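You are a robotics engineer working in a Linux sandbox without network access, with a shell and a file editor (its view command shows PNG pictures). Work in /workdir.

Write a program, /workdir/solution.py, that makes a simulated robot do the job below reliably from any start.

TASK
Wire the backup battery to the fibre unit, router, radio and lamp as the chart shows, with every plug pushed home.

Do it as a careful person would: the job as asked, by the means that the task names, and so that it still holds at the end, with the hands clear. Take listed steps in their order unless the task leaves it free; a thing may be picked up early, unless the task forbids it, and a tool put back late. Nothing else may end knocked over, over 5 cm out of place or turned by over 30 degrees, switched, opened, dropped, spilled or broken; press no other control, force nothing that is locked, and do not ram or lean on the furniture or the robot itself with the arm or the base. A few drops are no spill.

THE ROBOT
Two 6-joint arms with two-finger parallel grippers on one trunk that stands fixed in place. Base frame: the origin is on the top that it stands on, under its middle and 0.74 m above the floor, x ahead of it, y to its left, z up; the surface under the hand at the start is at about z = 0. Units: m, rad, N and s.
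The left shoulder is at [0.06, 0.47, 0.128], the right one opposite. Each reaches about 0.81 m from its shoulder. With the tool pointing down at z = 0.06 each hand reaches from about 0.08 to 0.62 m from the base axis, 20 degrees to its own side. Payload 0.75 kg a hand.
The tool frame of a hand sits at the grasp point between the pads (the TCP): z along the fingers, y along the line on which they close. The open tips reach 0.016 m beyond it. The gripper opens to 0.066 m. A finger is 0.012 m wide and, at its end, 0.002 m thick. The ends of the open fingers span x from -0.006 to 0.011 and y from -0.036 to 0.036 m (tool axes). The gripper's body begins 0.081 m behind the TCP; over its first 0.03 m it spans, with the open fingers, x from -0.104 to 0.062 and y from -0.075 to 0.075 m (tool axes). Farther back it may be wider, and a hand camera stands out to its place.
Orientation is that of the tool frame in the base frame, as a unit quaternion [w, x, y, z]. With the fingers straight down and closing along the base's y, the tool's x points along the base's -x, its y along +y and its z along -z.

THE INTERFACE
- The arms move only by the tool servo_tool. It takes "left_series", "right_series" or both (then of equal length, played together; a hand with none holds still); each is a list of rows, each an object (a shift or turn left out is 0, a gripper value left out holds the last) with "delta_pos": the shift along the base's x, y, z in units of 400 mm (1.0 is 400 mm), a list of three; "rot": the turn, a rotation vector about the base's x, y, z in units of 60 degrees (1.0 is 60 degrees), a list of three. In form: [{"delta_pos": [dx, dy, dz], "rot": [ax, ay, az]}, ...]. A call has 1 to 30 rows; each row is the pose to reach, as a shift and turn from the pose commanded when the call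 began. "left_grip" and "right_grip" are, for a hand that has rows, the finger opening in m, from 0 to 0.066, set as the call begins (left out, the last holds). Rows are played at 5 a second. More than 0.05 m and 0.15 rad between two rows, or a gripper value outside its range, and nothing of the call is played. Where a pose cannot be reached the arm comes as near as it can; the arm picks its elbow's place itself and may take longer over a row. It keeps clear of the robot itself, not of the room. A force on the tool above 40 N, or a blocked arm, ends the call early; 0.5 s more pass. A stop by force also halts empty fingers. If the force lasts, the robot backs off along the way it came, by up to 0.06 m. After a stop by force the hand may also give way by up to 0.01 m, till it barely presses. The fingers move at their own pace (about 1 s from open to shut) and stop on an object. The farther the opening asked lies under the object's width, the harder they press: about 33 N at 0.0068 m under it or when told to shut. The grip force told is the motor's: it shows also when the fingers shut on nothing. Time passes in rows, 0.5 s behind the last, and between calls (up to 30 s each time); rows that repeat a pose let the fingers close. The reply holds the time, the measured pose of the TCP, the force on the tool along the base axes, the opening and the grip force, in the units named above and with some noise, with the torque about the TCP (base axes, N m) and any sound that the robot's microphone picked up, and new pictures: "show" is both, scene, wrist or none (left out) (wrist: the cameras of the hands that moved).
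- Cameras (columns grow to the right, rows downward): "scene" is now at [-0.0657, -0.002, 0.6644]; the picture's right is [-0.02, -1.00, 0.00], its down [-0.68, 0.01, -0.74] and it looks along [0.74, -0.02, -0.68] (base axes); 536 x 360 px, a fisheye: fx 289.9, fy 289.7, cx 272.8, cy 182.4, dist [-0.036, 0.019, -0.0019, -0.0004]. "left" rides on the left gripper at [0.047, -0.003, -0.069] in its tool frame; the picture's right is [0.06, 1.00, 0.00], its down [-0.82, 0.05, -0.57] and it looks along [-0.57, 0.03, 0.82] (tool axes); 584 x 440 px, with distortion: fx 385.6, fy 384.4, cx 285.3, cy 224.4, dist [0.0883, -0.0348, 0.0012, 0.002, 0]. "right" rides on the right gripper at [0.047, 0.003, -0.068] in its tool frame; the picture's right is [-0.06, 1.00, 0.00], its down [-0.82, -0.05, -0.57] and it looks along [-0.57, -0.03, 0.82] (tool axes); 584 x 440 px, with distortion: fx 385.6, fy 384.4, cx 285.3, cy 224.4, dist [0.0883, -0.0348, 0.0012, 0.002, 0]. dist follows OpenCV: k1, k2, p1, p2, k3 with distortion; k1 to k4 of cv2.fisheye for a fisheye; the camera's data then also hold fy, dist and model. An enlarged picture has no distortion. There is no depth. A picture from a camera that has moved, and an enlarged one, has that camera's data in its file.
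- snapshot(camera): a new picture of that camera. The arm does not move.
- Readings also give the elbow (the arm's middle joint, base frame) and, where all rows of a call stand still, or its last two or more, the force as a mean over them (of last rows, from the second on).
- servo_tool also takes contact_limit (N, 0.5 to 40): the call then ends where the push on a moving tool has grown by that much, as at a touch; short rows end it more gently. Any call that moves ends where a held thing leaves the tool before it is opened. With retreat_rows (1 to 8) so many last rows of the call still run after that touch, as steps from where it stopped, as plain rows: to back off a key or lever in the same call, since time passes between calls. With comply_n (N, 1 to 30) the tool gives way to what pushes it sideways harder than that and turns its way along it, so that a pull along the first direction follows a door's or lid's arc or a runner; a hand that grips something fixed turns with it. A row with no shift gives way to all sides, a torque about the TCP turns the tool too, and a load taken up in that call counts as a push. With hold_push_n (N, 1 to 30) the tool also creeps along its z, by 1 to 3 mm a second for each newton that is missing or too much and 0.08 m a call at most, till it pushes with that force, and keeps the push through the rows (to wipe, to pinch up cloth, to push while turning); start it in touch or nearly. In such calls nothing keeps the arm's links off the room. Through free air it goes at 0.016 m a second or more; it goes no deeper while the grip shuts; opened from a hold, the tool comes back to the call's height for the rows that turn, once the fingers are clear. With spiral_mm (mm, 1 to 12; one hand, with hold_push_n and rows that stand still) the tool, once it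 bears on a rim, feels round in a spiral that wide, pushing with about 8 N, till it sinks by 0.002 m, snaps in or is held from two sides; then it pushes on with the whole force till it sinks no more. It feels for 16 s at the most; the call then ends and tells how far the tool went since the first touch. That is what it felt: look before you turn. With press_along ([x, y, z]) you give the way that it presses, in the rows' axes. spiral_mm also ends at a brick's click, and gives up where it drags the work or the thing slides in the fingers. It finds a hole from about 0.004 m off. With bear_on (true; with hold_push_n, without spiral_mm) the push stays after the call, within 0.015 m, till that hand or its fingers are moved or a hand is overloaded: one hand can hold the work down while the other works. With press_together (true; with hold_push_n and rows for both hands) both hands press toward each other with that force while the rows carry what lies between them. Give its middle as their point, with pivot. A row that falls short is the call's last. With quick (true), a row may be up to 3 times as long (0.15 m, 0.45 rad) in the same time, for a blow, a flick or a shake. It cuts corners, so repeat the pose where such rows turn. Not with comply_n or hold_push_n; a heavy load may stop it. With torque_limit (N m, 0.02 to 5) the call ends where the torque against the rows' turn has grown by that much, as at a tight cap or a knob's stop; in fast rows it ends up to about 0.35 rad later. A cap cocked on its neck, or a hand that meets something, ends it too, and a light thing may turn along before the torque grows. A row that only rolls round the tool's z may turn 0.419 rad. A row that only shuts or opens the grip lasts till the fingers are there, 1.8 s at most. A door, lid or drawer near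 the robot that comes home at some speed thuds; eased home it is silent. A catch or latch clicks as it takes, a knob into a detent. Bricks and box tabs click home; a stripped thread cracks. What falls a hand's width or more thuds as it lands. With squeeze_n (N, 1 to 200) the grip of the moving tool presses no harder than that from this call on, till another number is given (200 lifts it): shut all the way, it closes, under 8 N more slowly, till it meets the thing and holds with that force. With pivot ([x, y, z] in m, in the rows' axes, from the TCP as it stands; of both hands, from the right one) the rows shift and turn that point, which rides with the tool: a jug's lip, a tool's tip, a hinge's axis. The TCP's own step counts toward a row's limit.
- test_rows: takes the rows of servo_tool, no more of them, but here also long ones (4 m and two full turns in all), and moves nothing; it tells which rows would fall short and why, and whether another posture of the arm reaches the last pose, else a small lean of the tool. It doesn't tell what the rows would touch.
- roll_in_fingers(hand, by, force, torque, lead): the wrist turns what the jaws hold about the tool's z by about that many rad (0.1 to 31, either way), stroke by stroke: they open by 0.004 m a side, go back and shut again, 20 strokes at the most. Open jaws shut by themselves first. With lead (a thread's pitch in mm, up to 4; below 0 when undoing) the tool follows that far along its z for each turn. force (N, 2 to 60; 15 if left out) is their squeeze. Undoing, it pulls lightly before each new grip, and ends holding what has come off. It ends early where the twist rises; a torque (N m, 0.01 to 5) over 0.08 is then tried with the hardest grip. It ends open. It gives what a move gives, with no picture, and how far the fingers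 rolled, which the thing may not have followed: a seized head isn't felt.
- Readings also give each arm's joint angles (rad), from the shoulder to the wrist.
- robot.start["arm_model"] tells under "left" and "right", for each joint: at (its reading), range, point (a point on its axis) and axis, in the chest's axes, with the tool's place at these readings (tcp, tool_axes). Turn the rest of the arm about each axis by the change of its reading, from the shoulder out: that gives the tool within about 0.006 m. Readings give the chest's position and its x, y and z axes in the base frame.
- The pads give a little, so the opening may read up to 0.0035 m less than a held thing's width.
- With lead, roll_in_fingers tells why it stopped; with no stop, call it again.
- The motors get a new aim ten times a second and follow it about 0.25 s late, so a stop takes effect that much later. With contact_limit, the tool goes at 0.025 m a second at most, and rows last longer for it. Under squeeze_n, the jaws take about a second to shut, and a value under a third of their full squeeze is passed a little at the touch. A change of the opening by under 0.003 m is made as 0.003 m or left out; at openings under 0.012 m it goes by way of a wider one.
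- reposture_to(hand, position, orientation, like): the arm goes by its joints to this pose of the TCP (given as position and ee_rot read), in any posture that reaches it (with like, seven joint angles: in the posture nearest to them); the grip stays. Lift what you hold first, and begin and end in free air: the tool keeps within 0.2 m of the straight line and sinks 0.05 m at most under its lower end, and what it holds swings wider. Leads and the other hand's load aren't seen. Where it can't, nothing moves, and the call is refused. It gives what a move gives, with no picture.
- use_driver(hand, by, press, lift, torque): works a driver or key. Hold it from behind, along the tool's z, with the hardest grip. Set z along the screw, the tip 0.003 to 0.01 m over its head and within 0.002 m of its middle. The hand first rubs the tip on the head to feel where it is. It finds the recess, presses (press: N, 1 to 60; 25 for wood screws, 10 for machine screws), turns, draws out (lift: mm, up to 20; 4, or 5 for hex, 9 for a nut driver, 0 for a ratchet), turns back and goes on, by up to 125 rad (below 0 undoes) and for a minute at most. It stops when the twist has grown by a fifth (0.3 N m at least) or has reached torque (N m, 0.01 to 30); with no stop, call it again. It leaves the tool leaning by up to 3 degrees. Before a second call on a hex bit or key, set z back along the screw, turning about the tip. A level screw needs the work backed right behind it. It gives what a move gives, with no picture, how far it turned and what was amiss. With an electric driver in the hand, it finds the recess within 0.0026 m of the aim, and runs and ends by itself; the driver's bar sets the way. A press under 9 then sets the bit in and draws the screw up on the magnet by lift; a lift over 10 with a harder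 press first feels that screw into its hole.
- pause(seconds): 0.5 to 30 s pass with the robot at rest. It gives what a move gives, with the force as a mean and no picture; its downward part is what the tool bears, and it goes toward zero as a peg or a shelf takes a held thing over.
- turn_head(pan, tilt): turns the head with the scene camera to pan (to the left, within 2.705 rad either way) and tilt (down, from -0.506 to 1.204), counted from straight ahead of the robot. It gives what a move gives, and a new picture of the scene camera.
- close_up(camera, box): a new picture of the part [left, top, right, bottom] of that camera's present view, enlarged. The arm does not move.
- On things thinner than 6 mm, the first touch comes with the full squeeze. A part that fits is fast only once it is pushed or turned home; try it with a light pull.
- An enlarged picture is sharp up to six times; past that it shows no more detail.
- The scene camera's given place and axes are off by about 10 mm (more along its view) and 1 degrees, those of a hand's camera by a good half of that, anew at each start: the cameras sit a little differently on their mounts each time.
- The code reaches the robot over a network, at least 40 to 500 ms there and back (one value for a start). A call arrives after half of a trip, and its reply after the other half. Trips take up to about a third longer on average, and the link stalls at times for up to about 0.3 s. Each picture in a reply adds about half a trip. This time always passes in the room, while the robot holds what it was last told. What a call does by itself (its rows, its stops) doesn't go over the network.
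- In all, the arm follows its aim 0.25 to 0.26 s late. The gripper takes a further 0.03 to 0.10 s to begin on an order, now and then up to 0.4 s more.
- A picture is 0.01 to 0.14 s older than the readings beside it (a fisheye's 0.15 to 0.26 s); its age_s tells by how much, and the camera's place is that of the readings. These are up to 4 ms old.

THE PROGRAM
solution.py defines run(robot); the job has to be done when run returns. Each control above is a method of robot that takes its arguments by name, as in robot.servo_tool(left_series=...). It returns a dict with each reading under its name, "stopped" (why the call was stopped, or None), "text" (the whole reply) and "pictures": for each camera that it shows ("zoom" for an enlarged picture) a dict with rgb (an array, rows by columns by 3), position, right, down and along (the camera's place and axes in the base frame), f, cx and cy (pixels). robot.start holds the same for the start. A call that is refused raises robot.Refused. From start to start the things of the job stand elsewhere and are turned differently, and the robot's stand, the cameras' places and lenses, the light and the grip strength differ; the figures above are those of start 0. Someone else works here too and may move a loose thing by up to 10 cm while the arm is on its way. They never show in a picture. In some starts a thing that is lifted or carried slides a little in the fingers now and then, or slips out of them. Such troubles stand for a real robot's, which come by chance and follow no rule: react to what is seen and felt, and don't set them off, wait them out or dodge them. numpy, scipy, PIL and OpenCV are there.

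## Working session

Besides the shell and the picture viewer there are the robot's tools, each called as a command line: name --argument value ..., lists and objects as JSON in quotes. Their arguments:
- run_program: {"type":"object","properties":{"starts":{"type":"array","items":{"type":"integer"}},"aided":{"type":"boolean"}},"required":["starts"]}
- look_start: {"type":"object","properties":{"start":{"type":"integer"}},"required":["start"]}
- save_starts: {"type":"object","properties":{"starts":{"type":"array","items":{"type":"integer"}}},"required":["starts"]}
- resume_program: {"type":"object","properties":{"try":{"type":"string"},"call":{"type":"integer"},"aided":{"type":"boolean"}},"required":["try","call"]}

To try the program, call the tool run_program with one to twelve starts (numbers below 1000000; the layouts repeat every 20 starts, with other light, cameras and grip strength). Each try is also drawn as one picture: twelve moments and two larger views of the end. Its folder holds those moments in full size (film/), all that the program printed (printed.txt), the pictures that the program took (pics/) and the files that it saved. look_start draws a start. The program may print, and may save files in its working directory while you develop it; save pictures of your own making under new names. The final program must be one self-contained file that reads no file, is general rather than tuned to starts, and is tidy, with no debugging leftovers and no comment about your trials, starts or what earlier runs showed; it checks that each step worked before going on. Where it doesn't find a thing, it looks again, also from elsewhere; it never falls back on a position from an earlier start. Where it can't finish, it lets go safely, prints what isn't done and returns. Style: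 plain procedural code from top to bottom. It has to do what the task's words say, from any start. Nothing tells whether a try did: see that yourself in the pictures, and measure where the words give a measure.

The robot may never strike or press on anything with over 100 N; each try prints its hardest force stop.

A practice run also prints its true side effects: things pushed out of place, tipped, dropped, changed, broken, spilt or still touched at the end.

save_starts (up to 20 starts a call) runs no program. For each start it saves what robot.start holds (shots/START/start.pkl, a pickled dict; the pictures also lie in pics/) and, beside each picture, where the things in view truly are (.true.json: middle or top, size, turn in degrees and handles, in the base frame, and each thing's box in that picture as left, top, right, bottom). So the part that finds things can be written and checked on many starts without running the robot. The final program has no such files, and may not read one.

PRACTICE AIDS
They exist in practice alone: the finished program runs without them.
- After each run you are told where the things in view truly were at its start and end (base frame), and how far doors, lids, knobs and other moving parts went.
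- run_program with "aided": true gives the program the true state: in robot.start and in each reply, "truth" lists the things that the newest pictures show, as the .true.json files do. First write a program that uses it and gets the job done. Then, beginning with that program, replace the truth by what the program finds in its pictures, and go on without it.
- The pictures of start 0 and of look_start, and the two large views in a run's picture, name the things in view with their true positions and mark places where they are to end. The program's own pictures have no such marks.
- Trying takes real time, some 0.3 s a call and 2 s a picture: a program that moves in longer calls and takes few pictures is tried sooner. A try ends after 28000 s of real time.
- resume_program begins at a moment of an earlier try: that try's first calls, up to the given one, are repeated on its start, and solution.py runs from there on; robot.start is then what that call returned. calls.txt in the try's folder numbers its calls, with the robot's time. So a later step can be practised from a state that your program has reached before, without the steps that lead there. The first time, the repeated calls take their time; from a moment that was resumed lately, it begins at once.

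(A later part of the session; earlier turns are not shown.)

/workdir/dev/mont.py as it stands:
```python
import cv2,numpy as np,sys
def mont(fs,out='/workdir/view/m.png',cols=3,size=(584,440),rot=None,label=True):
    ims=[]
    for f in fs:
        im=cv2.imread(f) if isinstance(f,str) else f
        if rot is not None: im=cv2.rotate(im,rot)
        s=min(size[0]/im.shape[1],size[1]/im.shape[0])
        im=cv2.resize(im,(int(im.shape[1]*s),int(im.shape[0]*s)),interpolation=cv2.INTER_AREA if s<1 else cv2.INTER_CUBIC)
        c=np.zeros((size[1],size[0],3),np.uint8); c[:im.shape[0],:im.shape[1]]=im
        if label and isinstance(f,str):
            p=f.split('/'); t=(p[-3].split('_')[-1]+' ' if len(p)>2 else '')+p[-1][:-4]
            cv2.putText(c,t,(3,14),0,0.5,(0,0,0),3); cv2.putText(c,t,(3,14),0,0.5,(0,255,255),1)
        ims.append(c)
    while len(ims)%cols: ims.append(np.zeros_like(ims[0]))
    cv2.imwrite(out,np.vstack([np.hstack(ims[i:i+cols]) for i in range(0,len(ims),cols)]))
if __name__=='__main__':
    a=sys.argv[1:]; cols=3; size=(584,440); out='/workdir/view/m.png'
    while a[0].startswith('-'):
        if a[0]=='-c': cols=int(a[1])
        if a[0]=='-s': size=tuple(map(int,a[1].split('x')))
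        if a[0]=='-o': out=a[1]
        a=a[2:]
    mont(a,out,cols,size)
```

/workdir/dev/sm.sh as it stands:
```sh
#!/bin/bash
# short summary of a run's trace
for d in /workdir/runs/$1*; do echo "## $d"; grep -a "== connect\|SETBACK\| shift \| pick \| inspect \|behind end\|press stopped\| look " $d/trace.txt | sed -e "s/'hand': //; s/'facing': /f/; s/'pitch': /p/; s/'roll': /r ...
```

```bash
cd /workdir; cat src/p2_cam.py src/p3_fit.py
```

```text
# ---------------------------------------------------------------- the hand cameras

def camera_of(job, hand, picture):
    """A picture with its lens, and its place corrected by what the fingertips showed."""
    tool, mount = tool_pose(job, hand), job.mount[hand]
    return SimpleNamespace(
        rgb=np.ascontiguousarray(picture['rgb']), smooth=cv2.GaussianBlur(picture['rgb'].astype(np.float32), (0, 0), 1.0),
        tool=tool, place=placed(mount.place + mount.error, *tool), axes=tool[1] @ mount.axes,
        focal=np.array([picture['f'], picture.get('fy', picture['f'])]),
        centre=np.array([picture['cx'], picture['cy']]), bend=picture.get('dist'))


def project(view, points):
    local = (np.asarray(points) - view.place) @ view.axes
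    flat = local[..., :2] / np.maximum(local[..., 2:], 1e-3)
    if view.bend is not None:
        k1, k2, p1, p2, k3 = view.bend
        x, y = flat[..., 0], flat[..., 1]
        square = np.minimum(x * x + y * y, 1.5)
        gain = 1 + square * (k1 + square * (k2 + square * k3))
        flat = np.stack([x * gain + 2 * p1 * x * y + p2 * (square + 2 * x * x),
                         y * gain + 2 * p2 * x * y + p1 * (square + 2 * y * y)], -1)
    return flat * view.focal + view.centre


def sample(image, pixels):
    pixels = np.asarray(pixels, np.float32)
    return cv2.remap(image, pixels[..., 0], pixels[..., 1], cv2.INTER_LINEAR, borderMode=cv2.BORDER_REPLICATE)


def snapshot(job, hand):
    return camera_of(job, hand, job.robot.snapshot(camera=hand)['pictures'][hand])


def close_up(job, hand, points):
    """An enlarged picture that holds these points, or None where they are out of view."""
    whole = SimpleNamespace(**vars(job.lens[hand]))
    place, axes = tool_pose(job, hand)
    whole.place, whole.axes = place + axes @ (job.mount[hand].place + job.mount[hand].error), axes @ job.mount[hand].axes
    size = np.array(whole.rgb.shape[1::-1], float)
    pixels = project(whole, points)
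    middle = (pixels.min(0) + pixels.max(0)) / 2
    if np.any(middle < 0) or np.any(middle > size):
        return None
    half = size / 2 * np.clip((np.ptp(pixels, axis=0) / size).max(), 0.18, 0.9)
    middle = np.clip(middle, half, size - half)
    box = np.clip(np.r_[middle - half, middle + half], 0, np.r_[size, size])
    return camera_of(job, hand, job.robot.close_up(camera=hand, box=box.tolist())['pictures']['zoom'])


def aim_camera(job, hand, place, target, yaw=0.0):
    """The tool pose that puts the camera at a place, looking at a target."""
    mount = job.mount[hand]
    axes = hand_axes(yaw, -35)
    along, wanted = axes @ mount.axes[:, 2], unit(np.subtract(target, place))
    axes = turn(unit(np.cross(along, wanted)) * np.arccos(along @ wanted)) @ axes
    return place - axes @ mount.place, axes


def new_job(robot):
    job = SimpleNamespace(robot=robot, reading=robot.start, aim={}, way={}, trim={}, tilt={}, mount={}, lens={},
                          busy=None, holding=None, glimpsed=None, setbacks=0, changes=0, sockets={},
                          board=SimpleNamespace(place=0.33 * X, axes=np.eye(3)))
    for hand in HANDS:
        picture = robot.start['pictures'][hand]
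        place, axes = tool_pose(job, hand)
        left, _, right = np.linalg.svd(np.c_[picture['right'], picture['down'], picture['along']])
        job.mount[hand] = SimpleNamespace(place=axes.T @ (picture['position'] - place), axes=axes.T @ left @ right,
                                          error=np.zeros(3))
        job.lens[hand] = camera_of(job, hand, picture)
        job.way[hand], job.trim[hand], job.tilt[hand] = np.zeros(6), np.zeros(6), np.eye(3)
    return job


# ---------------------------------------------------------------- fitting shapes to edges
# A shape is a list of convex parts (corners, mix). The mix weighs red, green and blue so that the
# part is brighter than what lies around it; ANY_MIX stands for an edge of any colour.

ANY_MIX = (0.0, 0.0, 0.0)
HOLE_MIX = (-0.33, -0.33, -0.33)


def placed(corners, place, axes):
    return place + np.asarray(corners) @ axes.T


def box(xs, ys, zs):
    return np.array([[x, y, z] for x in xs for y in ys for z in zs], float)


def hull_of(view, corners):
    """The corners on the outline of a convex part, their pixels, and the outward normal of each side."""
    pixels = project(view, corners)
    ring = cv2.convexHull(pixels.astype(np.float32), returnPoints=False)[:, 0]
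    sides = np.roll(pixels[ring], -1, axis=0) - pixels[ring]
    lengths = np.maximum(np.linalg.norm(sides, axis=1), 1e-9)
    return corners[ring], pixels[ring], sides[:, ::-1] * [1, -1] / lengths[:, None], lengths


def outline(view, parts, place, axes, spacing, covers):
    """Points on the outlines of the parts that nothing covers, with their outward normals and mixes."""
    hulls = [hull_of(view, placed(corners, place, axes)) for corners, _ in parts]
    covers, found = [hull_of(view, corners) for corners in covers], []
    for hull, (_, mix) in zip(hulls, parts):
        ring, _, normals, lengths = hull
        marks = np.r_[0, np.cumsum(lengths)]
        along = np.arange(spacing / 2, min(marks[-1], 4000), spacing)
        side = np.searchsorted(marks, along) - 1
        share = ((along - marks[side]) / lengths[side])[:, None]
        points = ring[side] * (1 - share) + np.roll(ring, -1, axis=0)[side] * share
        pixels = project(view, points)
        shown = np.all((pixels > 3) & (pixels < np.array(view.rgb.shape[1::-1]) - 4), axis=1)
        for _, rim, outward, _ in covers + [other for other in hulls if other is not hull and mix is not HOLE_MIX]:
            shown &= ((pixels[:, None] - rim) * outward).sum(2).max(1) > 2.5
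        found.append(np.c_[points, normals[side], np.tile(mix, (len(side), 1))][shown])
    return np.split(np.concatenate(found), [3, 5], axis=1)


def edge_strength(drop, mixes):
    return np.where(mixes.any(-1), (drop * mixes).sum(-1), 0.6 * np.linalg.norm(drop, axis=-1))


def slide_shape(view, parts, place, axes, reach, contrast, depths=(0.0,), covers=()):
    """Try the shape at all shifts across the line of sight; gives the share of edges met at the best, and its place."""
    sight = unit(place - view.place)
    best = (0.0, place)
    for depth in depths:
        moved = place + depth * sight
        scale = view.focal[0] / ((moved - view.place) @ view.axes[:, 2])
        stride = max(1.5, reach * scale / 22)
        points, normals, mixes = outline(view, parts, moved, axes, max(0.0018 * scale, 3.0), covers)
        if len(points) < 8:
            continue
        pixels, normals = project(view, points), normals * (1 + stride)
        steps = np.arange(-reach * scale, reach * scale + stride, stride)
        shifts = np.stack(np.meshgrid(steps, steps), -1).reshape(-1, 1, 2)
        drop = sample(view.smooth, shifts + pixels - normals) - sample(view.smooth, shifts + pixels + normals)
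        scores = np.clip(edge_strength(drop, mixes) / contrast, -0.3, 1).mean(1)
        if scores.max() > best[0]:
            best = (scores.max(), moved + view.axes[:, :2] @ shifts[scores.argmax(), 0] / scale)
    return best


def find_edges(view, pixels, normals, mixes, reach):
    """How far along each normal the strongest edge lies, and how strong it is."""
    steps = np.arange(-reach - 1.5, reach + 1.6, 0.5)
    profile = sample(view.smooth, pixels[:, None] + steps[:, None] * normals[:, None])
    drop = edge_strength(profile[:, :-4] - profile[:, 4:], mixes[:, None])
    peak = (drop * (1 - 0.4 * (steps[2:-2] / reach) ** 2))[:, 1:-1].argmax(1) + 1
    before, at, after = (drop[np.arange(len(drop)), peak + k] for k in (-1, 0, 1))
    fine = np.clip(0.25 * (after - before) / np.maximum(2 * at - before - after, 1e-3), -0.5, 0.5)
    return steps[peak + 2] + fine, at


def fit_shape(view, parts, place, axes, spread, contrast, covers=(), reaches=(10, 7, 4, 3, 2, 2)):
    """Lay the outlines on the picture's edges; spread is how far place and turn may be off, in the shape's axes."""
    change, share = np.zeros(6), 0.0
    spread = np.array(spread, float)
    moved, turned = place, axes
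    for reach in reaches:
        points, normals, mixes = outline(view, parts, moved, turned, 3.0, covers)
        if len(points) < 20:
            return SimpleNamespace(place=place, axes=axes, share=0.0)
        pixels = project(view, points)
        gaps, strength = find_edges(view, pixels, normals, mixes, reach)
        motions = list(axes.T) + [np.cross(axis, points - moved) for axis in axes.T]
        slopes = np.transpose([((project(view, points + 1e-5 * motion) - pixels) * normals).sum(1) / 1e-5
                               for motion in motions])
        trust = np.clip(strength / contrast - 0.3, 0, 1)
        step = np.zeros(6)
        for width in (2.0, 1.0, 0.6, 0.5):
            weights = trust * np.maximum(0, 1 - ((gaps - slopes @ step) / (0.6 + width * reach)) ** 2) ** 2
            step = np.linalg.solve(slopes.T * weights @ slopes + np.diag(spread ** -2),
                                   slopes.T @ (weights * gaps) - change / spread ** 2)
        change += step
        moved, turned = place + axes @ change[:3], axes @ turn(change[3:])
        share = np.mean((trust > 0.1) * np.maximum(0, 1 - ((gaps - slopes @ step) / 2.5) ** 2))
    return SimpleNamespace(place=moved, axes=turned, share=share)


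# ---------------------------------------------------------------- the shapes of fingers, plugs and sockets

FINGER = np.r_[box((-0.001, 0.009), (0.0, 0.0013), [0.016]), box((-0.0147, 0.0167), (0.0036, 0.0193), [-0.024])]
FINGER_MIX = (-1.0, 0.0, 1.0)
METAL_MIX = (-0.6, 0.0, 1.0)
MIX = {'blue': (-0.5, 0.0, 1.0), 'yellow': (0.5, 0.5, -0.6), 'orange': (1.0, 0.0, -0.6), 'white': (0.0, 0.0, 1.0)}
BODY = 0.028
# Widths and heights of the body, the metal tip, the socket's plate and its hole; then the tip's length.
KINDS = {'round': SimpleNamespace(body=(0.01244, 0.01244), tip=(0.0055, 0.0055), plate=(0.014, 0.014),
                                  hole=(0.00625, 0.0061), length=0.0093),
         'flat': SimpleNamespace(body=(0.017, 0.010), tip=(0.012, 0.0045), plate=(0.022, 0.014),
                                 hole=(0.01305, 0.0054), length=0.009),
         'small': SimpleNamespace(body=(0.017, 0.010), tip=(0.0083, 0.0026), plate=(0.022, 0.014),
                                  hole=(0.00945, 0.0034), length=0.0065)}


def fingers(width):
    return [(FINGER + Y * width / 2) * [1, side, 1] for side in (1, -1)]


def section(x, size, radius, steps=4):
    """Points round a cross-section with rounded corners, square to the x axis."""
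    angles = np.linspace(0, np.pi / 2, steps + 1)
    corner = np.c_[np.full(steps + 1, x), np.array(size) / 2 - radius + radius * np.c_[np.cos(angles), np.sin(angles)]]
    return np.concatenate([corner * [1, y, z] for y in (1, -1) for z in (1, -1)])


def plug_body(kind):
    """The body's corners; the plug's x points out of its tip, from the body's middle."""
    size, rounding, rings = np.array(KINDS[kind].body), 0.001 if kind == 'round' else 0.0018, []
    for angle in np.linspace(0, np.pi / 2, 4):
        inset = rounding * (1 - np.cos(angle))
        radius = (size[0] / 2 if kind == 'round' else rounding) - inset
        rings.append(section(rounding * (1 - np.sin(angle)) - BODY / 2, size - 2 * inset, radius))
    rear = np.concatenate(rings)
    return np.r_[rear, section(BODY / 2, size, size[0] / 2) if kind == 'round' else rear * [-1, 1, 1]]


def plug_tip(kind):
    size, end = np.array(KINDS[kind].tip), BODY / 2 + KINDS[kind].length
    nose = size / 2 if kind == 'round' else size * [1, 0.5] - [0.0012, 0]
    return np.concatenate([section(x, across, across[0] / 2 if kind == 'round' else 0.0)
                           for x, across in ((BODY / 2, size), (end - 0.002, size), (end, nose))])


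def plug_collar(margin=0.0):
    return np.concatenate([section(-BODY / 2 - behind, (2 * radius, 2 * radius), radius)
                           for behind, radius in ((0.0, 0.0036 + margin), (0.011, 0.00275 + 2 * margin))])


def socket_parts(kind):
    """The hole and the plate round it; the socket's x points into it."""
    sizes = KINDS[kind]
    return [(section(-0.0004, sizes.hole, sizes.hole[1] / 2 if kind == 'round' else 0.0, 8), HOLE_MIX),
            (section(0, sizes.plate, 0.0), ANY_MIX)]


def calibrate_camera(job, hand, view):
    """Find the open fingertips against the table, and from them where the camera sits on the hand."""
    place, axes = view.tool
    parts = [(corners, FINGER_MIX) for corners in fingers(opening(job, hand))]
    _, guess = slide_shape(view, parts, place, axes, 0.016, 30, np.arange(-0.026, 0.027, 0.002))
    fit = fit_shape(view, parts, guess, axes, [0.003] * 3 + [0.004] * 3, 12)
    if fit.share > 0.7:
        job.mount[hand].error = job.mount[hand].error - axes.T @ (fit.place - place)
    return fit.share > 0.7
```

```bash
cd /workdir; bash dev/sm.sh 035_start2 | cut -c1-170 | head -150; cat runs/035_start2/printed.txt | tail -30
```

```text
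## /workdir/runs/035_start2
41 82 look left 0.2254 []
43 84 look left 0.075 [[0.4635 0.1004 1.569]]
46 89 shift [0.4627 0.100 0.002] 76.96 to [0.5175 0.4254 0.006] 76.96 {'left', f0, p0, r0}
49 93 pick orange round {'left', f0, p0, r0} [0.4724 0.1008 0.007] 77.22 0.000 [0 0] [0 0]
64 120 look left 0.2254 [[0.5545 0.1954 1.591]]
67 124 shift [0.5562 0.1918 -0.007] 88.82 to [0.4275 0.4254 0.005] 88.82 {'left', f0, p0, r0}
71 130 pick white small {'left', f0, p10, r0} [0.5697 0.1901 0.011] 87.43 0.000 [0 0] [0 0]
87 160 look right -0.3746 [[0.3565 -0.2476 1.6]]
90 163 shift [0.3577 -0.2472 0.010] -101.7 to [0.5175 -0.5746 0.006] -101.7 {'right', f0, p0, r0}
93 168 pick yellow round {'right', f0, p0, r-10} [0.3494 -0.2586 0.009] -101.8 -0.009 [0 5] [0 5]
108 197 look right -0.3746 [[0.4715 -0.2616 1.569]]
111 200 shift [0.4718 -0.2611 0.008] -98.69 to [0.4275 -0.5746 0.006] -98.69 {'right', f0, p0, r0}
114 205 pick blue round {'right', f0, p0, r0} [0.4652 -0.2632 0.008] -98.18 0.008 [18 0] [0 0]
127 228 == connect USB B 228.3
129 233 look right -0.075 [[0.4735 -0.1846 1.116]]
132 236 shift [0.4718 -0.1856 0.011] -76.88 to [0.4125 0.060 0.005] -178.3 {'right', f0, p0, r-30}
135 241 pick orange flat {'right', f0, p0, r0} [0.476 -0.1877 0.007] -76.12 0.008 [0 4] [0 0]
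148 264 == connect USB B 264.2
154 277 look left 0.060 [[0.4185 0.1203 1.585]]
157 281 look left 0.1203 [[0.4185 0.1183 1.593]]
160 285 shift [0.4213 0.1183 0.019] 109.4 to [0.4425 0.1203 0.005] -136 {'left', f0, p0, r0}
164 291 pick orange flat {'left', f0, p-10, r0} [0.4259 0.1216 0.003] 109.6 0.000 [0 0] [0 0]
177 316 == connect USB B 315.8
180 324 look left 0.1203 [[0.4345 0.1043 1.567]]
183 327 shift [0.4353 0.1044 0.007] 155.8 to [0.4575 0.1203 0.005] -146.5 {'left', f0, p0, r0}
187 336 pick orange flat {'left', f0, p0, r0} [0.4479 0.1047 0.002] 156.2 0.000 [0 0] [0 0]
200 360 == connect USB B 360.4
204 372 look left 0.1203 [[0.4185 0.1093 1.594]]
207 375 shift [0.4221 0.1093 0.015] 158.5 to [0.4425 0.1203 0.005] -147.1 {'left', f0, p0, r0}
211 382 pick orange flat {'left', f0, p0, r0} [0.4287 0.1087 0.013] 159.2 0.000 [0 0] [0 0]
224 406 == connect USB B 406
228 418 look left 0.1203 [[0.4165 0.1033 1.583]]
231 420 shift [0.4197 0.1031 0.011] 162 to [0.4425 0.1203 0.005] -148 {'left', f0, p0, r0}
235 427 pick orange flat {'left', f0, p0, r0} [0.4291 0.1038 0.003] 162.6 0.000 [0 0] [0 0]
247 450 == connect USB B 450.4
251 462 look left 0.1203 [[0.4085 0.1083 1.593]]
254 466 shift [0.41 0.1086 0.009] 159.6 to [0.4575 0.1203 0.005] -147.4 {'left', f0, p0, r0}
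258 472 pick orange flat {'left', f0, p0, r0} [0.4211 0.109 0.002] 160.1 0.000 [0 0] [0 0]
271 496 == connect USB B 496.1
275 508 look left 0.1203 [[0.4215 0.1063 1.588]]
278 511 shift [0.425 0.1062 0.015] 162 to [0.4575 0.1203 0.005] -148 {'left', f0, p0, r0}
282 519 pick orange flat {'left', f0, p0, r0} [0.4343 0.1062 0.003] 162.7 0.000 [0 0] [0 0]
294 542 == connect USB A 541.8
300 557 look right -0.075 [[0.5325 -0.066 1.6]]
303 559 shift [0.5333 -0.055 -0.002] -90.61 to [0.4275 -0.065 0.005] 136 {'right', f0, p0, r0}
306 565 pick white flat {'right', f0, p20, r10} [0.5261 -0.052 0.000] -89.74 0.000 [0 0] [0 0]
319 590 == connect USB A 589.8
322 598 look right -0.065 [[0.4185 -0.062 1.6] [0.4465 -0.074 1.152]]
325 601 shift [0.4263 -0.066 0.000] 158.1 to [0.4275 -0.065 0.005] 158 {'right', f0, p0, r0}
329 611 pick white flat {'right', f0, p0, r0} [0.4251 -0.071 0.005] 158.1 0.000 [0 0] [0 0]
341 631 == connect USB A 630.8
344 639 look right -0.065 [[0.4195 -0.058 1.597] [0.4475 -0.071 1.158]]
348 644 pick white flat {'right', f180, p11, r0, l0} [0.4276 -0.067 0.006] 158.1 -0.005 [0 0] [0 0]
390 684 == connect USB A 684.3
392 686 inspect USB A {'right', f180, p18, r0, l20} 0.9675 [13.09 2.278 -1.435] [-0.011 -1.091 1.175]
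393 686 == connect 9 V 686.5
395 690 look right -0.075 [[0.4825 -0.100 1.544]]
400 699 pick yellow round {'right', f180, p18, r0, l0} [0.4775 -0.1008 0.003] 55.59 -0.005 [0 0] [0 0]
440 740 press stopped 17 
446 746 == connect 9 V 746
448 748 inspect 9 V {'right', f180, p18, r0, l0} 0.9922 [11.02 1.578 -1.18] [-0.000 0.047 -0.5432]
449 748 == connect 12 V 747.6
451 752 look right -0.075 []
453 754 look right -0.2246 []
458 767 look left 0.075 [[0.4885 0.079 1.112]]
465 781 shift [0.4901 0.079 0.001] -4.346 to [0.3975 0.005 0.006] 180 {'left', f180, p10, r-20}
472 795 pick blue round {'left', f180, p10, r0} [0.4983 0.079 0.006] -4.464 -0.009 [11 0] [1 0]
485 821 == connect 12 V 820.6
487 824 look left 0.005 [[0.3795 -0.019 1.6]]
494 838 shift [0.3841 -0.013 0.013] -137.9 to [0.4425 -0.1004 0.006] 142 {'right', f0, p0, r0}
498 849 pick blue round {'right', f0, p0, r-20} [0.3963 -0.024 0.006] -140.6 -0.009 [30 0] [0 0]
510 871 == connect 12 V 870.7
513 879 look right -0.1004 [[0.4505 -0.099 1.537]]
517 884 pick blue round {'right', f180, p18, r0, l0} [0.4453 -0.103 0.007] 173.8 -0.005 [68 0] [2 0]
532 902 SETBACK the blue plug sits badly in the fingers
536 910 == connect 12 V 910.4
538 915 look right -0.1004 [[0.4105 -0.095 1.6]]
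541 917 shift [0.4141 -0.095 0.010] -170.2 to [0.4425 -0.1607 0.006] 150.1 {'right', f0, p0, r0}
545 925 pick blue round {'right', f0, p0, r0} [0.4127 -0.1015 0.007] -169.1 0.000 [0 0] [0 0]
557 946 == connect 12 V 946.5
560 955 look right -0.1607 [[0.4435 -0.1617 1.6] [0.4365 -0.2667 1.444]]
564 960 pick blue round {'right', f180, p18, r0, l0} [0.4419 -0.1647 0.006] 160.9 -0.005 [0 0] [0 0]
606 1003 == connect 12 V 1003
608 1005 inspect 12 V {'right', f180, p18, r0, l10} 0.9716 [12.08 2.617 -1.501] [-0.002 0.4805 -0.5138]
609 1005 == connect router 1005
611 1010 look right -0.5746 []
613 1013 look right -0.4246 [[0.4545 -0.2716 1.383]]
616 1016 shift [0.4526 -0.2709 0.010] -54.67 to [0.3975 -0.2792 0.006] 136 {'right', f0, p0, r0}
619 1021 pick blue round {'right', f0, p0, r0} [0.445 -0.2743 0.007] -53.02 0.008 [0 11] [0 0]
632 1046 == connect router 1046
635 1055 look right -0.2792 [[0.4155 -0.3282 1.591]]
638 1057 shift [0.4154 -0.3252 0.009] -103.7 to [0.4125 -0.2792 0.006] 136 {'right', f0, p0, r0}
642 1064 pick blue round {'right', f0, p0, r0} [0.4151 -0.3301 0.007] -102.8 0.008 [0 0] [0 0]
655 1088 == connect router 1088
658 1097 look right -0.2792 [[0.4275 -0.3332 1.6]]
661 1100 shift [0.4282 -0.3303 0.009] -97.75 to [0.4125 -0.2792 0.006] 136 {'right', f0, p0, r0}
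665 1106 pick blue round {'right', f0, p0, r0} [0.428 -0.334 0.007] -96.8 0.008 [0 0] [0 0]
678 1130 == connect router 1130
681 1139 look right -0.2792 [[0.4255 -0.3322 1.59]]
684 1141 shift [0.4261 -0.3305 0.008] -106.2 to [0.4125 -0.2792 0.006] 136 {'right', f0, p0, r0}
688 1149 pick blue round {'right', f0, p0, r0} [0.4258 -0.334 0.007] -105.1 0.008 [0 0] [0 0]
701 1173 == connect router 1173
704 1182 look right -0.2792 [[0.4265 -0.3312 1.595]]
707 1184 shift [0.4268 -0.3308 0.008] -106.6 to [0.4125 -0.2792 0.006] 136 {'right', f0, p0, r0}
711 1191 pick blue round {'right', f0, p0, r0} [0.4269 -0.3339 0.007] -105.7 0.008 [0 0] [0 0]
724 1216 == connect router 1216
727 1224 look right -0.2792 [[0.4245 -0.3292 1.6]]
730 1226 shift [0.4254 -0.3273 0.008] -107.4 to [0.4125 -0.2792 0.006] 136 {'right', f0, p0, r0}
734 1234 pick blue round {'right', f0, p0, r0} [0.4253 -0.3312 0.007] -106.5 0.008 [0 0] [0 0]
747 1258 == connect router 1258
750 1266 look right -0.2792 [[0.4255 -0.3282 1.6]]
753 1269 shift [0.4262 -0.3255 0.008] -107.7 to [0.4125 -0.2792 0.006] 136 {'right', f0, p0, r0}
757 1276 pick blue round {'right', f0, p0, r0} [0.426 -0.329 0.007] -106.8 0.008 [0 0] [0 0]
770 1300 == connect fibre unit 1300
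773 1309 look right -0.5746 [[0.5105 -0.5546 1.59]]
776 1312 shift [0.5099 -0.5536 0.004] -80.03 to [0.4275 -0.421 0.006] 136 {'right', f0, p0, r0}
779 1318 pick yellow round {'right', f0, p0, r0} [0.5109 -0.5557 0.007] -79.37 0.008 [0 0] [0 0]
792 1343 == connect fibre unit 1343
796 1356 look right -0.421 [[0.4295 -0.424 1.6]]
800 1361 pick yellow round {'right', f180, p18, r-10, l0} [0.4349 -0.4274 0.013] 178.2 -0.005 [0 0] [0 0]
842 1404 == connect fibre unit 1404
844 1406 inspect fibre unit {'right', f180, p18, r0, l0} 0.9844 [10.04 1.947 -0.489] [0.000 -0.096 -0.2551]
845 1406 == connect radio 1406
849 1416 look left 0.4254 []
851 1419 look left 0.2754 [[0.4615 0.1804 1.587]]
854 1423 shift [0.4614 0.1772 0.003] 99.64 to [0.4125 0.1449 0.005] -136 {'left', f0, p0, r0}
858 1430 pick white small {'left', f0, p0, r0} [0.4682 0.1807 0.009] 99.89 0.008 [0 0] [0 0]
871 1455 == connect radio 1455
874 1464 look left 0.1449 [[0.4065 0.1969 1.578]]
877 1466 shift [0.4093 0.196 0.005] 161.4 to [0.4125 0.1449 0.005] -147.8 {'left', f0, p0, r0}
881 1476 pick white small {'left', f0, p0, r0} [0.4262 0.193 0.017] 162.3 0.008 [0 0] [0 0]
893 1498 == connect radio 1498
896 1506 look left 0.1449 [[0.4115 0.1939 1.576]]
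899 1509 shift [0.4137 0.1924 0.005] 161.9 to [0.4125 0.1449 0.005] -148 {'left', f0, p0, r0}
903 1519 pick white small {'left', f0, p0, r0} [0.4305 0.1893 0.017] 162.9 0.008 [0 0] [0 0]
915 1541 == connect radio 1541
918 1549 look left 0.1449 [[0.4135 0.1959 1.585]]
921 1552 shift [0.4158 0.1951 0.004] 158.9 to [0.4125 0.1449 0.005] -147.2 {'left', f0, p0, r0}
925 1562 pick white small {'left', f0, p0, r0} [0.4323 0.192 0.017] 159.7 0.008 [0 0] [0 0]
937 1583 == connect radio 1583
940 1591 look left 0.1449 [[0.4085 0.1889 1.556]]
943 1594 shift [0.4113 0.1875 0.004] 164.1 to [0.4125 0.1449 0.005] -148.5 {'left', f0, p0, r0}
947 1604 pick white small {'left', f0, p0, r0} [0.4279 0.1849 0.017] 165 0.008 [0 0] [0 0]
959 1626 == connect radio 1626
962 1635 look left 0.1449 [[0.4095 0.1829 1.572]]
966 1640 pick white small {'left', f180, p26, r8, l0} [0.4288 0.1798 0.018] 167 -0.005 [0 0] [0 0]
1005 1679 press stopped 17 
1011 1685 == connect radio 1685
1013 1687 inspect radio {'left', f180, p18, r0, l0} 0.9557 [9.16 0.1407 -1.284] [0.002 1.519 0.1658]
Setback: the blue plug sits badly in the fingers
Setback: no loose orange plug is in sight
Not done: the plugs of USB B, USB A, 9 V, 12 V, router, fibre unit, radio, lamp
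```

```bash
cd /workdir; for s in 5 7 8 9; do echo "### $s"; grep -a -n "SETBACK\|press stopped" runs/035_start$s/trace.txt | cut -c1-330; done; ls runs/035_start7
```

```text
### 5
96:191 356 press stopped 17 stopped in row 4 (left hand): the arm was blocked (hand on something o
108:210 387 press stopped 17 stopped in row 4 (left hand): the arm was blocked; the commanded pose 
162:300 527 SETBACK the yellow plug cannot be taken this way
244:425 712 press stopped 0.000 stopped in row 2 (right hand): the force on the tool passed its limit 
324:550 898 SETBACK the socket of the fibre unit is not in sight
420:720 1186 press stopped 14 stopped in row 5 (left hand): the arm was blocked; the commanded pose 
### 7
66:157 364 SETBACK the left arm stopped: stopped in row 18 (left hand): the arm was blocked (forearm on something outside); the commanded pose is now the measured one
107:226 487 SETBACK the socket of the USB B is not in sight
144:280 579 press stopped 17 stopped in row 5 (left hand): the arm was blocked; the commanded pose 
156:299 615 press stopped 17 stopped in row 4 (left hand): the arm was blocked; the commanded pose 
194:354 708 press stopped 17 stopped in row 5 (right hand): the arm was blocked; the commanded pose
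231:412 812 press stopped 14 stopped in row 5 (right hand): the force on the tool passed its limit 
### 8
69:147 312 SETBACK the orange plug sits badly in the fingers
108:215 432 press stopped 14 stopped in row 5 (left hand): the force on the tool passed its limit a
226:382 685 press stopped 17 stopped in row 3 (right hand): the arm was blocked; the commanded pose
237:400 716 press stopped 14 stopped in row 5 (right hand): the arm was blocked; the commanded pose
246:416 747 press stopped 14 stopped in row 5 (right hand): the arm was blocked; the commanded pose
255:433 780 press stopped 14 stopped in row 5 (right hand): the arm was blocked; the commanded pose
346:584 1043 SETBACK the socket of the fibre unit is not in sight
### 9
70:155 309 SETBACK the orange plug sits badly in the fingers
92:208 412 SETBACK the orange plug cannot be taken this way
107:247 493 SETBACK the left arm stopped: stopped in row 3 (left hand): the force on the tool passed its limit at 40 N (the readings are from after the stop); the commanded pose is now the measured one
123:288 573 SETBACK the left arm stopped: stopped in row 7 (left hand): the held thing left the tool; the commanded pose is now the measured one
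201:414 759 press stopped 17 stopped in row 5 (right hand): the arm was blocked; the commanded pose
241:468 826 press stopped 17 stopped in row 3 (right hand): the arm was blocked; the commanded pose
calls.txt
film
film.png
job_123.pkl
job_149.pkl
job_160.pkl
job_181.pkl
job_214.pkl
job_217.pkl
job_220.pkl
job_223.pkl
job_230.pkl
job_233.pkl
job_267.pkl
job_270.pkl
job_273.pkl
job_276.pkl
job_279.pkl
job_282.pkl
job_286.pkl
job_295.pkl
job_303.pkl
job_306.pkl
job_341.pkl
job_344.pkl
job_347.pkl
job_350.pkl
job_353.pkl
job_356.pkl
job_360.pkl
job_363.pkl
job_39.pkl
job_402.pkl
job_405.pkl
job_408.pkl
job_411.pkl
job_414.pkl
job_418.pkl
job_421.pkl
job_442.pkl
job_475.pkl
job_478.pkl
job_481.pkl
job_484.pkl
job_487.pkl
job_491.pkl
job_494.pkl
job_515.pkl
job_549.pkl
job_552.pkl
job_555.pkl
job_558.pkl
job_561.pkl
job_565.pkl
job_568.pkl
job_592.pkl
job_626.pkl
job_629.pkl
job_632.pkl
job_635.pkl
job_638.pkl
job_642.pkl
job_645.pkl
job_666.pkl
job_700.pkl
job_703.pkl
job_706.pkl
job_709.pkl
job_712.pkl
job_716.pkl
job_719.pkl
job_722.pkl
job_725.pkl
job_732.pkl
job_735.pkl
job_738.pkl
job_741.pkl
job_748.pkl
pics
printed.txt
servo.txt
solution.py
trace.txt
```

```bash
cd /workdir; sed -n 52,70p runs/035_start7/trace.txt | cut -c1-260; echo; sed -n 150,160p runs/035_start7/calls.txt | cut -c1-200; echo; sed -n 96,112p runs/035_start7/trace.txt | cut -c1-260; cat dev/pc.py
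```

```text
111 253 pick blue round {'hand': 'right', 'facing': 0, 'pitch': 0, 'roll': 0} [0.5389 -0.2361 0.009] -79.6 0.000 [0 0] [0 0]
113 257 recognise blue round 1.483 0.9433 lead 1.483 [0.5401 -0.2366 0.008] bearing -79.68 tilt [-0.6565 0.6248] 1
116 264  down [0.2131 1.05 -1.159] 0.018
123 282 == connect USB B 281.6
128 293 look left 0.030 [[0.4379 -0.038 1.6]]
129 293 recognise orange flat 1.558 0.9385 lead 0.7401 [0.4386 -0.034 0.009] bearing -110.8 tilt [-9.439 -2.598] 2
131 298 shift [0.4386 -0.034 0.009] -110.8 to [0.4259 0.1066 0.005] -169.8 {'hand': 'right', 'facing': 0, 'pitch': 20, 'roll': -20}
137 312 recognise orange flat 1.44 0.9139 lead 1.44 [0.4453 -0.035 0.004] bearing -115 tilt [-6.259 24.44] 3
137 312 pick orange flat {'hand': 'right', 'facing': 0, 'pitch': 0, 'roll': 0} [0.4453 -0.035 0.004] -115 -0.005 [59 0] [11 0]
139 316 recognise orange flat 1.118 0.8738 lead 1.118 [0.4438 -0.042 0.007] bearing -116.1 tilt [-7.476 -4.162] 6
142 324  down [-2.079 2.875 -4.487] 0.019
149 341 == connect USB B 341.1
155 357 look left 0.1066 [[0.4089 0.1136 1.595]]
156 357 recognise orange flat 1.619 0.9875 lead 0.7773 [0.4107 0.1124 0.006] bearing 169.7 tilt [6.444 1.341] 2
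157 364 SETBACK the left arm stopped: stopped in row 18 (left hand): the arm was blocked (forearm on something outside); the commanded pose is now the measured one
160 369 == connect USB B 369.3
162 374 look left 0.1124 [[0.4089 0.1134 1.6]]
163 374 recognise orange flat 1.629 0.9869 lead 0.7847 [0.4103 0.1122 0.004] bearing 169.6 tilt [3.894 -0.8176] 2
165 378 shift [0.4103 0.1122 0.004] 169.6 to [0.4409 0.1216 0.005] -149.9 {'hand': 'left', 'facing': 0, 'pitch': 0, 'roll': 0}

150 346.6 s servo_tool
151 348.5 s servo_tool
152 349.7 s reposture_to
153 355.2 s servo_tool
154 357.0 s servo_tool
155 357.5 s snapshot
156 358.8 s close_up
157 363.8 s servo_tool
158 365.8 s servo_tool
159 368.0 s servo_tool
160 369.3 s reposture_to

216 476 held 0.9563 [-0.7502 -0.083 12.09] [-23.2 -0.1235 17.07] [0.5042 12.5 0.045] 0.016
217 476  sight 0.9701 miss [2.915 -0.1697 0.175] gap 5.836 [-0.1982 0.1403 0.3291] at [315.4 107.8 46.08] [-0.3084 1.105 1.695] F [12.9 -8.9 -5.1]
217 476 drive 5 [-0.1342 -0.1439] True slid 0.028
219 479 held 0.9604 [-0.7363 -0.086 12.1] [-23.18 -0.1101 17.13] [0.4284 12.62 0.013] 0.016
220 479  sight 0.8457 miss [4.619 -0.087 -0.1756] gap 4.54 [-0.116 0.1725 0.7027] at [315.6 107.8 46.28] [-0.3078 1.104 1.697] F [13.2 -3.6 -6.7]
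220 479 drive 8 [0.2553 -0.2265] True slid 0.040
222 483 held 0.9567 [-0.8206 -0.1002 12.28] [-23.3 -0.1515 17.13] [0.4961 12.16 0.076] 0.016
223 483  sight 0.6101 miss [7.624 -0.3418 1.493] gap -0.228 [-0.1744 -0.3022 0.8922] at [315.4 107.9 44.68] [-0.3017 1.104 1.702] F [20.5 -7.6 -1.5]
223 483 drive 11 [0.7783 -0.3281] True slid -0.082
225 487 held 0.9653 [-0.8045 -0.066 12.3] [-23.29 -0.1395 17.14] [0.4155 12.16 0.1412] 0.016
226 487  sight 0.348 miss [11.28 -0.3801 0.8613] gap -3.147 [-0.047 -0.211 0.263] at [317 108.1 45.08] [-0.3023 1.104 1.701] F [24.9 -7.6 -8]
226 487 SETBACK the socket of the USB B is not in sight
230 496 == connect USB B 495.8
232 498 inspect USB B {'hand': 'left', 'facing': 180, 'pitch': 18, 'roll': 0, 'lean': 0, 'cost': np.float64(32.69468185729365)} 0.9733 [9.731 0.2727 0.8189] [-0.000 1.244 -0.018]
233 498  sight 0.7364 miss [9.728 -0.021 -0.645] gap -0.2924 [-0.003 1.245 -0.015] at [315.5 106.6 48.57] [-0.3212 1.086 1.687] F [-7.1 5.6 -0.5]
233 498 == connect USB A 498.1
235 504 look left 0.030 [[0.5299 0.067 1.59]]
# pc.py [-c n] [-s WxH] RUN:call,call ...   montage by call number
import sys,os,cv2
sys.path.insert(0,'/workdir/dev')
from pv import listing
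from mont import mont
a=sys.argv[1:]; cols=4; size=(438,330)
while a[0].startswith('-'):
    if a[0]=='-c': cols=int(a[1])
    if a[0]=='-s': size=tuple(map(int,a[1].split('x')))
    a=a[2:]
ims=[]
for x in a:
    run,cs=x.split(':'); L=listing(run)
    for c in cs.split(','):
        if '-' in c: lo,hi=map(int,c.split('-')); sel=[l for l in L if lo<=l[1]<=hi]
        else: sel=[min(L,key=lambda l:abs(l[1]-int(c)))]
        for t,c,f in sel:
            im=cv2.resize(cv2.imread(f),size,interpolation=cv2.INTER_AREA); s='%s c%d'%(run,c)
            cv2.putText(im,s,(3,14),0,0.5,(0,0,0),3); cv2.putText(im,s,(3,14),0,0.5,(0,255,255),1); ims.append(im)
if os.path.exists('/workdir/view/m.png'): os.remove('/workdir/view/m.png')
mont(ims,cols=cols,size=size)
```

```bash
cd /workdir; echo 5; sed -n 155,163p runs/035_start5/trace.txt | cut -c1-240; sed -n 312,326p runs/035_start5/trace.txt | cut -c1-240; echo 8;  sed -n 60,70p runs/035_start8/trace.txt | cut -c1-240; sed -n 336,347p runs/035_start8/trace.txt | cut -c1-240; echo 9; sed -n 60,126p runs/035_start9/trace.txt | cut -c1-220
```

```text
5
293 517 inspect USB A {'hand': 'right', 'facing': 180, 'pitch': 18, 'roll': 0, 'lean': 20, 'cost': np.float64(36.40858700723584)} 0.9706 [10.71 0.3116 -2.351] [-0.007 2.126 -0.3928]
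294 517  sight 0.721 miss [10.71 -0.2777 -1.533] gap -0.2378 [-0.005 2.125 -0.3934] at [318.5 -52.24 39.35] [-1.518 -2.046 5.14] F [2 2.4 5.1]
294 517 == connect 9 V 516.6
296 521 look right -0.078 [[0.4305 -0.1226 1.595]]
297 521 recognise yellow round 1.551 0.9981 lead 1.551 [0.4297 -0.124 0.008] bearing 102.4 tilt [-4.413 -0.2573] 1
300 527 recognise yellow round 1.229 0.9851 lead 1.229 [0.4243 -0.1081 0.004] bearing 104.1 tilt [-1.694 -1.175] 3
300 527 pick yellow round {'hand': 'right', 'facing': 180, 'pitch': 18, 'roll': 0, 'lean': 0, 'cost': np.float64(30.098756296909595)} [0.4243 -0.1081 0.004] 104.1 -0.005 [111 0] [30 0]
300 527 SETBACK the yellow plug cannot be taken this way
303 533 == connect 9 V 532.9
538 888 drive 2 [0.000 0.000] False slid -0.2267
540 890 held 0.9469 [-0.089 0.1091 13.09] [-22.2 0.042 20.43] [-19.8 18.14 3.366] 0.011
541 890  sight 0.9801 miss [3.202 -0.003 0.021] gap 5.95 [-0.1069 0.3226 -0.6927] at [314.8 -423.3 42.33] [-0.1509 -1.437 5.609] F [17.2 -0.4 -1.1]
541 890 drive 5 [-0.412 -0.2623] True slid -0.070
543 893 held 0.9936 [-0.072 0.100 13.07] [-22.18 0.025 20.42] [-19.8 18.15 3.385] 0.011
544 893  sight 0.9862 miss [5.395 -0.058 -0.050] gap 3.854 [-0.1546 0.3551 -0.7021] at [314.8 -423.1 42.66] [-0.1503 -1.437 5.608] F [25.1 -0.2 0.1]
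544 893 drive 8 [-0.809 -0.4531] True slid -0.051
546 896 held 0.993 [0.4153 0.1132 12.88] [-21.78 0.095 19.96] [-19.83 17.49 3.127] 0.011
547 896  sight 0.9682 miss [9.191 -0.088 0.078] gap 0.1296 [-0.2156 -0.3909 -0.5396] at [314.7 -422.7 42.57] [-0.1488 -1.437 5.609] F [30 0.1 -1.3]
547 896 drive 11 [-1.178 -0.6631] True slid 0.4714
549 898 held 0.8139 [6.584 0.1417 10.81] [-15.1 0.2351 19.33] [-19.77 21.25 3.508] 0.011
550 898  sight 0.000 miss [10.89 1.474 -0.2116] gap -2.154 [-0.3502 2.587 -1.447] at [314.6 -420.1 41.07] [-0.1488 -1.437 5.609] F [29.6 0.4 0.5]
550 898 SETBACK the socket of the fibre unit is not in sight
554 906 == connect fibre unit 905.6
558 919 inspect fibre unit {'hand': 'right', 'facing': 180, 'pitch': 18, 'roll': 0, 'lean': -10, 'cost': np.float64(30.912576406762316)} 0.9741 [7.544 -0.1374 3.376] [0.011 -2.585 -0.4876]
8
134 290 recognise orange flat 1.6 0.9538 lead 1.6 [0.445 0.046 0.008] bearing -106.3 tilt [-3.802 0.5122] 1
137 297  down [-0.6617 1.852 -6.241] 0.022
140 301 held 0.9348 [-1.013 -0.1633 19.98] [-23.37 -0.1154 25.37] [0.592 13.55 -0.1909] 0.016
142 306 held 0.9581 [-1.023 -0.099 20.05] [-23.4 0.1752 25.36] [0.2447 13.34 -0.7181] 0.016
144 309  hole 0.8538
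144 309  sight 0.9836 miss [-26.06 1.171 0.7928] gap 33.97 [-0.2596 -0.2067 -0.013] at [316.2 101.7 42.35] [-0.5119 -3.042 0.1516] F [11.5 -12.1 -1.7]
146 312  hole 0.8561
146 312  sight 0.96 miss [-18.61 -0.7298 0.4444] gap 26.99 [-0.354 0.046 -0.030] at [316 101.7 42.45] [-0.4931 -2.836 0.091] F [11.6 -12.9 -1.8]
147 312 held 0.9633 [-0.9848 -0.1361 19.96] [-23.35 0.059 25.33] [0.3168 13.52 -0.5285] 0.016
147 312 SETBACK the orange plug sits badly in the fingers
151 324 == connect USB B 323.5
575 1034  sight 0.9419 miss [2.597 0.030 0.2441] gap 6.17 [-0.1083 0.3244 -0.2098] at [316.6 -322.1 40.17] [-0.2556 -3.217 4.736] F [11.8 3.1 -4]
575 1034 drive 5 [0.2318 -0.3475] False slid -0.3042
577 1037 held 0.9602 [-0.8945 0.036 12.29] [-22.93 0.078 19.85] [-0.017 18.93 -0.1034] 0.011
578 1037  sight 0.9278 miss [4.042 0.044 0.2085] gap 4.77 [-0.092 0.3774 -0.3412] at [316.5 -321.9 40.35] [-0.2538 -3.216 4.736] F [22.5 7.6 -0.7]
578 1037 drive 8 [0.071 -0.8326] True slid -0.2188
580 1040 held 0.9737 [-0.6255 0.001 12.11] [-22.65 -0.1199 19.71] [0.050 19.01 0.2949] 0.011
581 1040  sight 0.8014 miss [5.084 -1.412 2.202] gap 0.3734 [-0.073 0.5846 -1.236] at [317.1 -323.1 38.13] [-0.252 -3.216 4.737] F [30.5 7.6 -1.9]
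581 1040 drive 11 [-0.1614 -1.056] True slid 0.091
583 1043 held 0.8055 [3.609 -0.015 9.645] [-18.07 0.024 18.19] [-0.030 21.52 -0.092] 0.011
584 1043  sight 0.000 miss [12.73 -2.102 -0.029] gap -4.032 [-0.1464 1.849 -0.4294] at [320.6 -323.1 40.53] [-0.252 -3.216 4.737] F [29.2 8.5 1.7]
584 1043 SETBACK the socket of the fibre unit is not in sight
588 1052 == connect fibre unit 1052
9
140 287 pick orange flat {'hand': 'left', 'facing': 180, 'pitch': 18, 'roll': 0, 'lean': 0, 'cost': np.float64(31.16172333631126)} [0.4803 0.040 0.009] -97.83 -0.005 [63 0] [2 0]
142 290 recognise orange flat 1.6 0.9562 lead 1.6 [0.4806 0.040 0.008] bearing -97.65 tilt [-2.691 0.227] 1
145 295  down [-0.007 -0.6636 -7.087] 0.022
148 299 held 0.9388 [0.3903 -0.032 21.85] [-21.54 -0.2221 28.78] [0.6995 17.53 0.3726] 0.016
150 304 held 0.9486 [0.4114 0.018 21.52] [-21.7 0.034 27.84] [0.2657 15.96 -0.079] 0.016
152 306  hole 0.8727
152 306  sight 0.9808 miss [-25.11 -0.9636 2.275] gap 30.71 [-0.2872 -0.2949 -0.081] at [315.9 103.7 43.84] [-1.885 -1.241 -1.051] F [11.6 -10.9 -1.4]
154 309  hole 0.8714
154 309  sight 0.9578 miss [-19.17 -0.7485 0.037] gap 28.02 [-0.002 0.2839 -0.006] at [315.5 103.6 44.02] [-1.864 -1.12 -1.062] F [11.5 -10.4 -1.7]
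155 309 held 0.9465 [0.3866 0.020 21.57] [-21.73 0.048 27.88] [0.1735 15.93 -0.095] 0.016
155 309 SETBACK the orange plug sits badly in the fingers
159 318 == connect USB B 317.9
161 322 look left 0.1041 [[0.4042 0.1001 1.588]]
162 322 recognise orange flat 1.413 0.964 lead 0.5455 [0.4071 0.099 0.007] bearing -165.4 tilt [19.85 -3.169] 11
164 326 shift [0.4071 0.099 0.007] -165.4 to [0.4272 0.1186 0.005] -156.1 {'hand': 'left', 'facing': 180, 'pitch': 0, 'roll': 0}
167 331 recognise orange flat 1.414 0.8791 lead 1.414 [0.4045 0.094 -0.001] bearing -165.2 tilt [5.033 2.104] 6
167 331 pick orange flat {'hand': 'left', 'facing': 180, 'pitch': 0, 'roll': 0} [0.4045 0.094 -0.001] -165.2 0.008 [3 0] [3 0]
169 335 recognise orange flat 1.488 0.9203 lead 1.488 [0.4082 0.096 0.000] bearing -165 tilt [0.1578 1.71] 3
172 340  down [-1.589 3.313 -10.78] 0.012
179 355 == connect USB B 354.8
181 358 look left 0.1186 [[0.4362 0.1256 1.555]]
182 358 recognise orange flat 1.419 0.938 lead 0.5485 [0.4385 0.1248 0.008] bearing -156.9 tilt [6.505 -51.09] 11
184 362 shift [0.4385 0.1248 0.008] -156.9 to [0.4422 0.1636 0.005] -158.3 {'hand': 'left', 'facing': 0, 'pitch': 0, 'roll': 0}
189 375 recognise orange flat 1.284 0.8966 lead 1.284 [0.4426 0.1227 -0.004] bearing -156.7 tilt [2.325 0.5746] 6
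189 375 pick orange flat {'hand': 'left', 'facing': 0, 'pitch': 0, 'roll': 0} [0.4426 0.1227 -0.004] -156.7 0.008 [9 0] [9 0]
191 378 recognise orange flat 1.466 0.8327 lead 1.466 [0.4415 0.1232 0.008] bearing -156.8 tilt [0.8507 0.9014] 1
194 384  down [-0.4139 2.064 -2.775] 0.019
201 398 == connect USB B 398.3
204 406 look left 0.1636 [[0.4452 0.1676 1.59]]
205 406 recognise orange flat 1.571 0.9876 lead 0.7171 [0.4469 0.168 0.007] bearing -161 tilt [5.179 -4.31] 2
208 412 recognise orange flat 1.385 0.8602 lead 1.385 [0.4435 0.1629 -0.002] bearing -160.5 tilt [5.373 2.202] 6
208 412 pick orange flat {'hand': 'left', 'facing': 180, 'pitch': 18, 'roll': 0, 'lean': 0, 'cost': np.float64(31.16172333631126)} [0.4435 0.1629 -0.002] -160.5 -0.005 [7 0] [7 0]
208 412 SETBACK the orange plug cannot be taken this way
211 418 == connect USB B 418.4
213 423 shift [0.4435 0.1629 -0.002] -160.5 to [0.4272 0.1186 0.005] -157.4 {'hand': 'left', 'facing': 0, 'pitch': 0, 'roll': 0}
218 437 recognise orange flat 1.535 0.9537 lead 1.535 [0.4505 0.1655 0.006] bearing -160.3 tilt [-6.234 -7.056] 5
218 437 pick orange flat {'hand': 'left', 'facing': 0, 'pitch': 0, 'roll': 0} [0.4505 0.1655 0.006] -160.3 -0.009 [1 0] [1 0]
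220 440 recognise orange flat 1.475 0.8391 lead 1.475 [0.4489 0.1665 0.006] bearing -160.7 tilt [-0.1656 1.897] 1
223 446  down [-0.1505 1.281 0.8452] 0.017
230 460 == connect USB B 459.6
233 468 look left 0.1186 [[0.4122 0.1186 1.6]]
234 468 recognise orange flat 1.323 0.8995 lead 0.4358 [0.4085 0.1192 -0.023] bearing -155.6 tilt [15.58 -4.158] 11
236 472 shift [0.4085 0.1192 -0.023] -155.6 to [0.4422 0.1636 0.005] -158.6 {'hand': 'left', 'facing': 0, 'pitch': 0, 'roll': 0}
240 480 recognise orange flat 1.469 0.9102 lead 1.469 [0.419 0.1156 0.005] bearing -156.3 tilt [-4.486 -11.75] 5
240 480 pick orange flat {'hand': 'left', 'facing': 0, 'pitch': 10, 'roll': 0} [0.419 0.1156 0.005] -156.3 -0.009 [1 0] [1 0]
242 484 recognise orange flat 1.045 0.796 lead 1.045 [0.425 0.1257 -0.010] bearing -156.8 tilt [-1.77 -10.78] 6
245 490  down [0.3217 -0.162 -16.37] 0.003
247 493 SETBACK the left arm stopped: stopped in row 3 (left hand): the force on the tool passed its limit at 40 N (the readings are from after the stop); the commanded pose is now the measured one
251 500 == connect USB B 499.8
254 508 look left 0.1192 [[0.4152 0.1142 1.561]]
255 508 recognise orange flat 1.339 0.9023 lead 0.5025 [0.41 0.1159 -0.024] bearing -153.7 tilt [3.171 -2.163] 11
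257 512 shift [0.41 0.1159 -0.024] -153.7 to [0.4122 0.1486 0.005] -159.1 {'hand': 'left', 'facing': 0, 'pitch': 0, 'roll': 0}
261 521 recognise orange flat 1.331 0.9572 lead 1.331 [0.4222 0.1145 -0.001] bearing -153.3 tilt [-0.2909 1.434] 6
261 521 pick orange flat {'hand': 'left', 'facing': 0, 'pitch': 0, 'roll': 0} [0.4222 0.1145 -0.001] -153.3 0.008 [4 0] [4 0]
263 524 recognise orange flat 1.485 0.8346 lead 1.485 [0.4202 0.1129 0.007] bearing -153.5 tilt [0.2641 0.9348] 1
266 530  down [0.3546 -0.7685 -1.211] 0.019
273 543 == connect USB A 543.3
276 551 look left 0.030 [[0.5002 0.035 1.6]]
277 551 recognise white flat 1.603 0.979 lead 0.5409 [0.4981 0.045 0.008] bearing -78.59 tilt [6.877 0.047] 6
281 560 recognise white flat 1.534 0.8395 lead 1.534 [0.5034 0.045 0.009] bearing -77.67 tilt [1.444 0.1303] 1
281 560 pick white flat {'hand': 'left', 'facing': 180, 'pitch': 18, 'roll': 0, 'lean': 0, 'cost': np.float64(34.78568530914654)} [0.5034 0.045 0.009] -77.67 -0.005 [0 0] [0 0]
283 562 recognise white flat 1.483 0.8457 lead 1.483 [0.503 0.046 0.008] bearing -77.95 tilt [1.412 -0.100] 1
286 568  down [-2.336 1.207 -1.086] 0.021
288 573 SETBACK the left arm stopped: stopped in row 7 (left hand): the held thing left the tool; the commanded pose is now the measured one
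291 578 == connect USB A 577.7
294 585 look left 0.045 [[0.4902 0.030 1.59] [0.4882 0.060 1.127]]
295 585 recognise white flat 1.528 0.9239 lead 0.3772 [0.4891 0.040 0.004] bearing -84.5 tilt [9.366 4.925] 6
```

```bash
cd /workdir; python3 dev/pc.py -c 3 -s 584x440 035_start2:613,635,658,681,204,275
```

```text
(no output)
```

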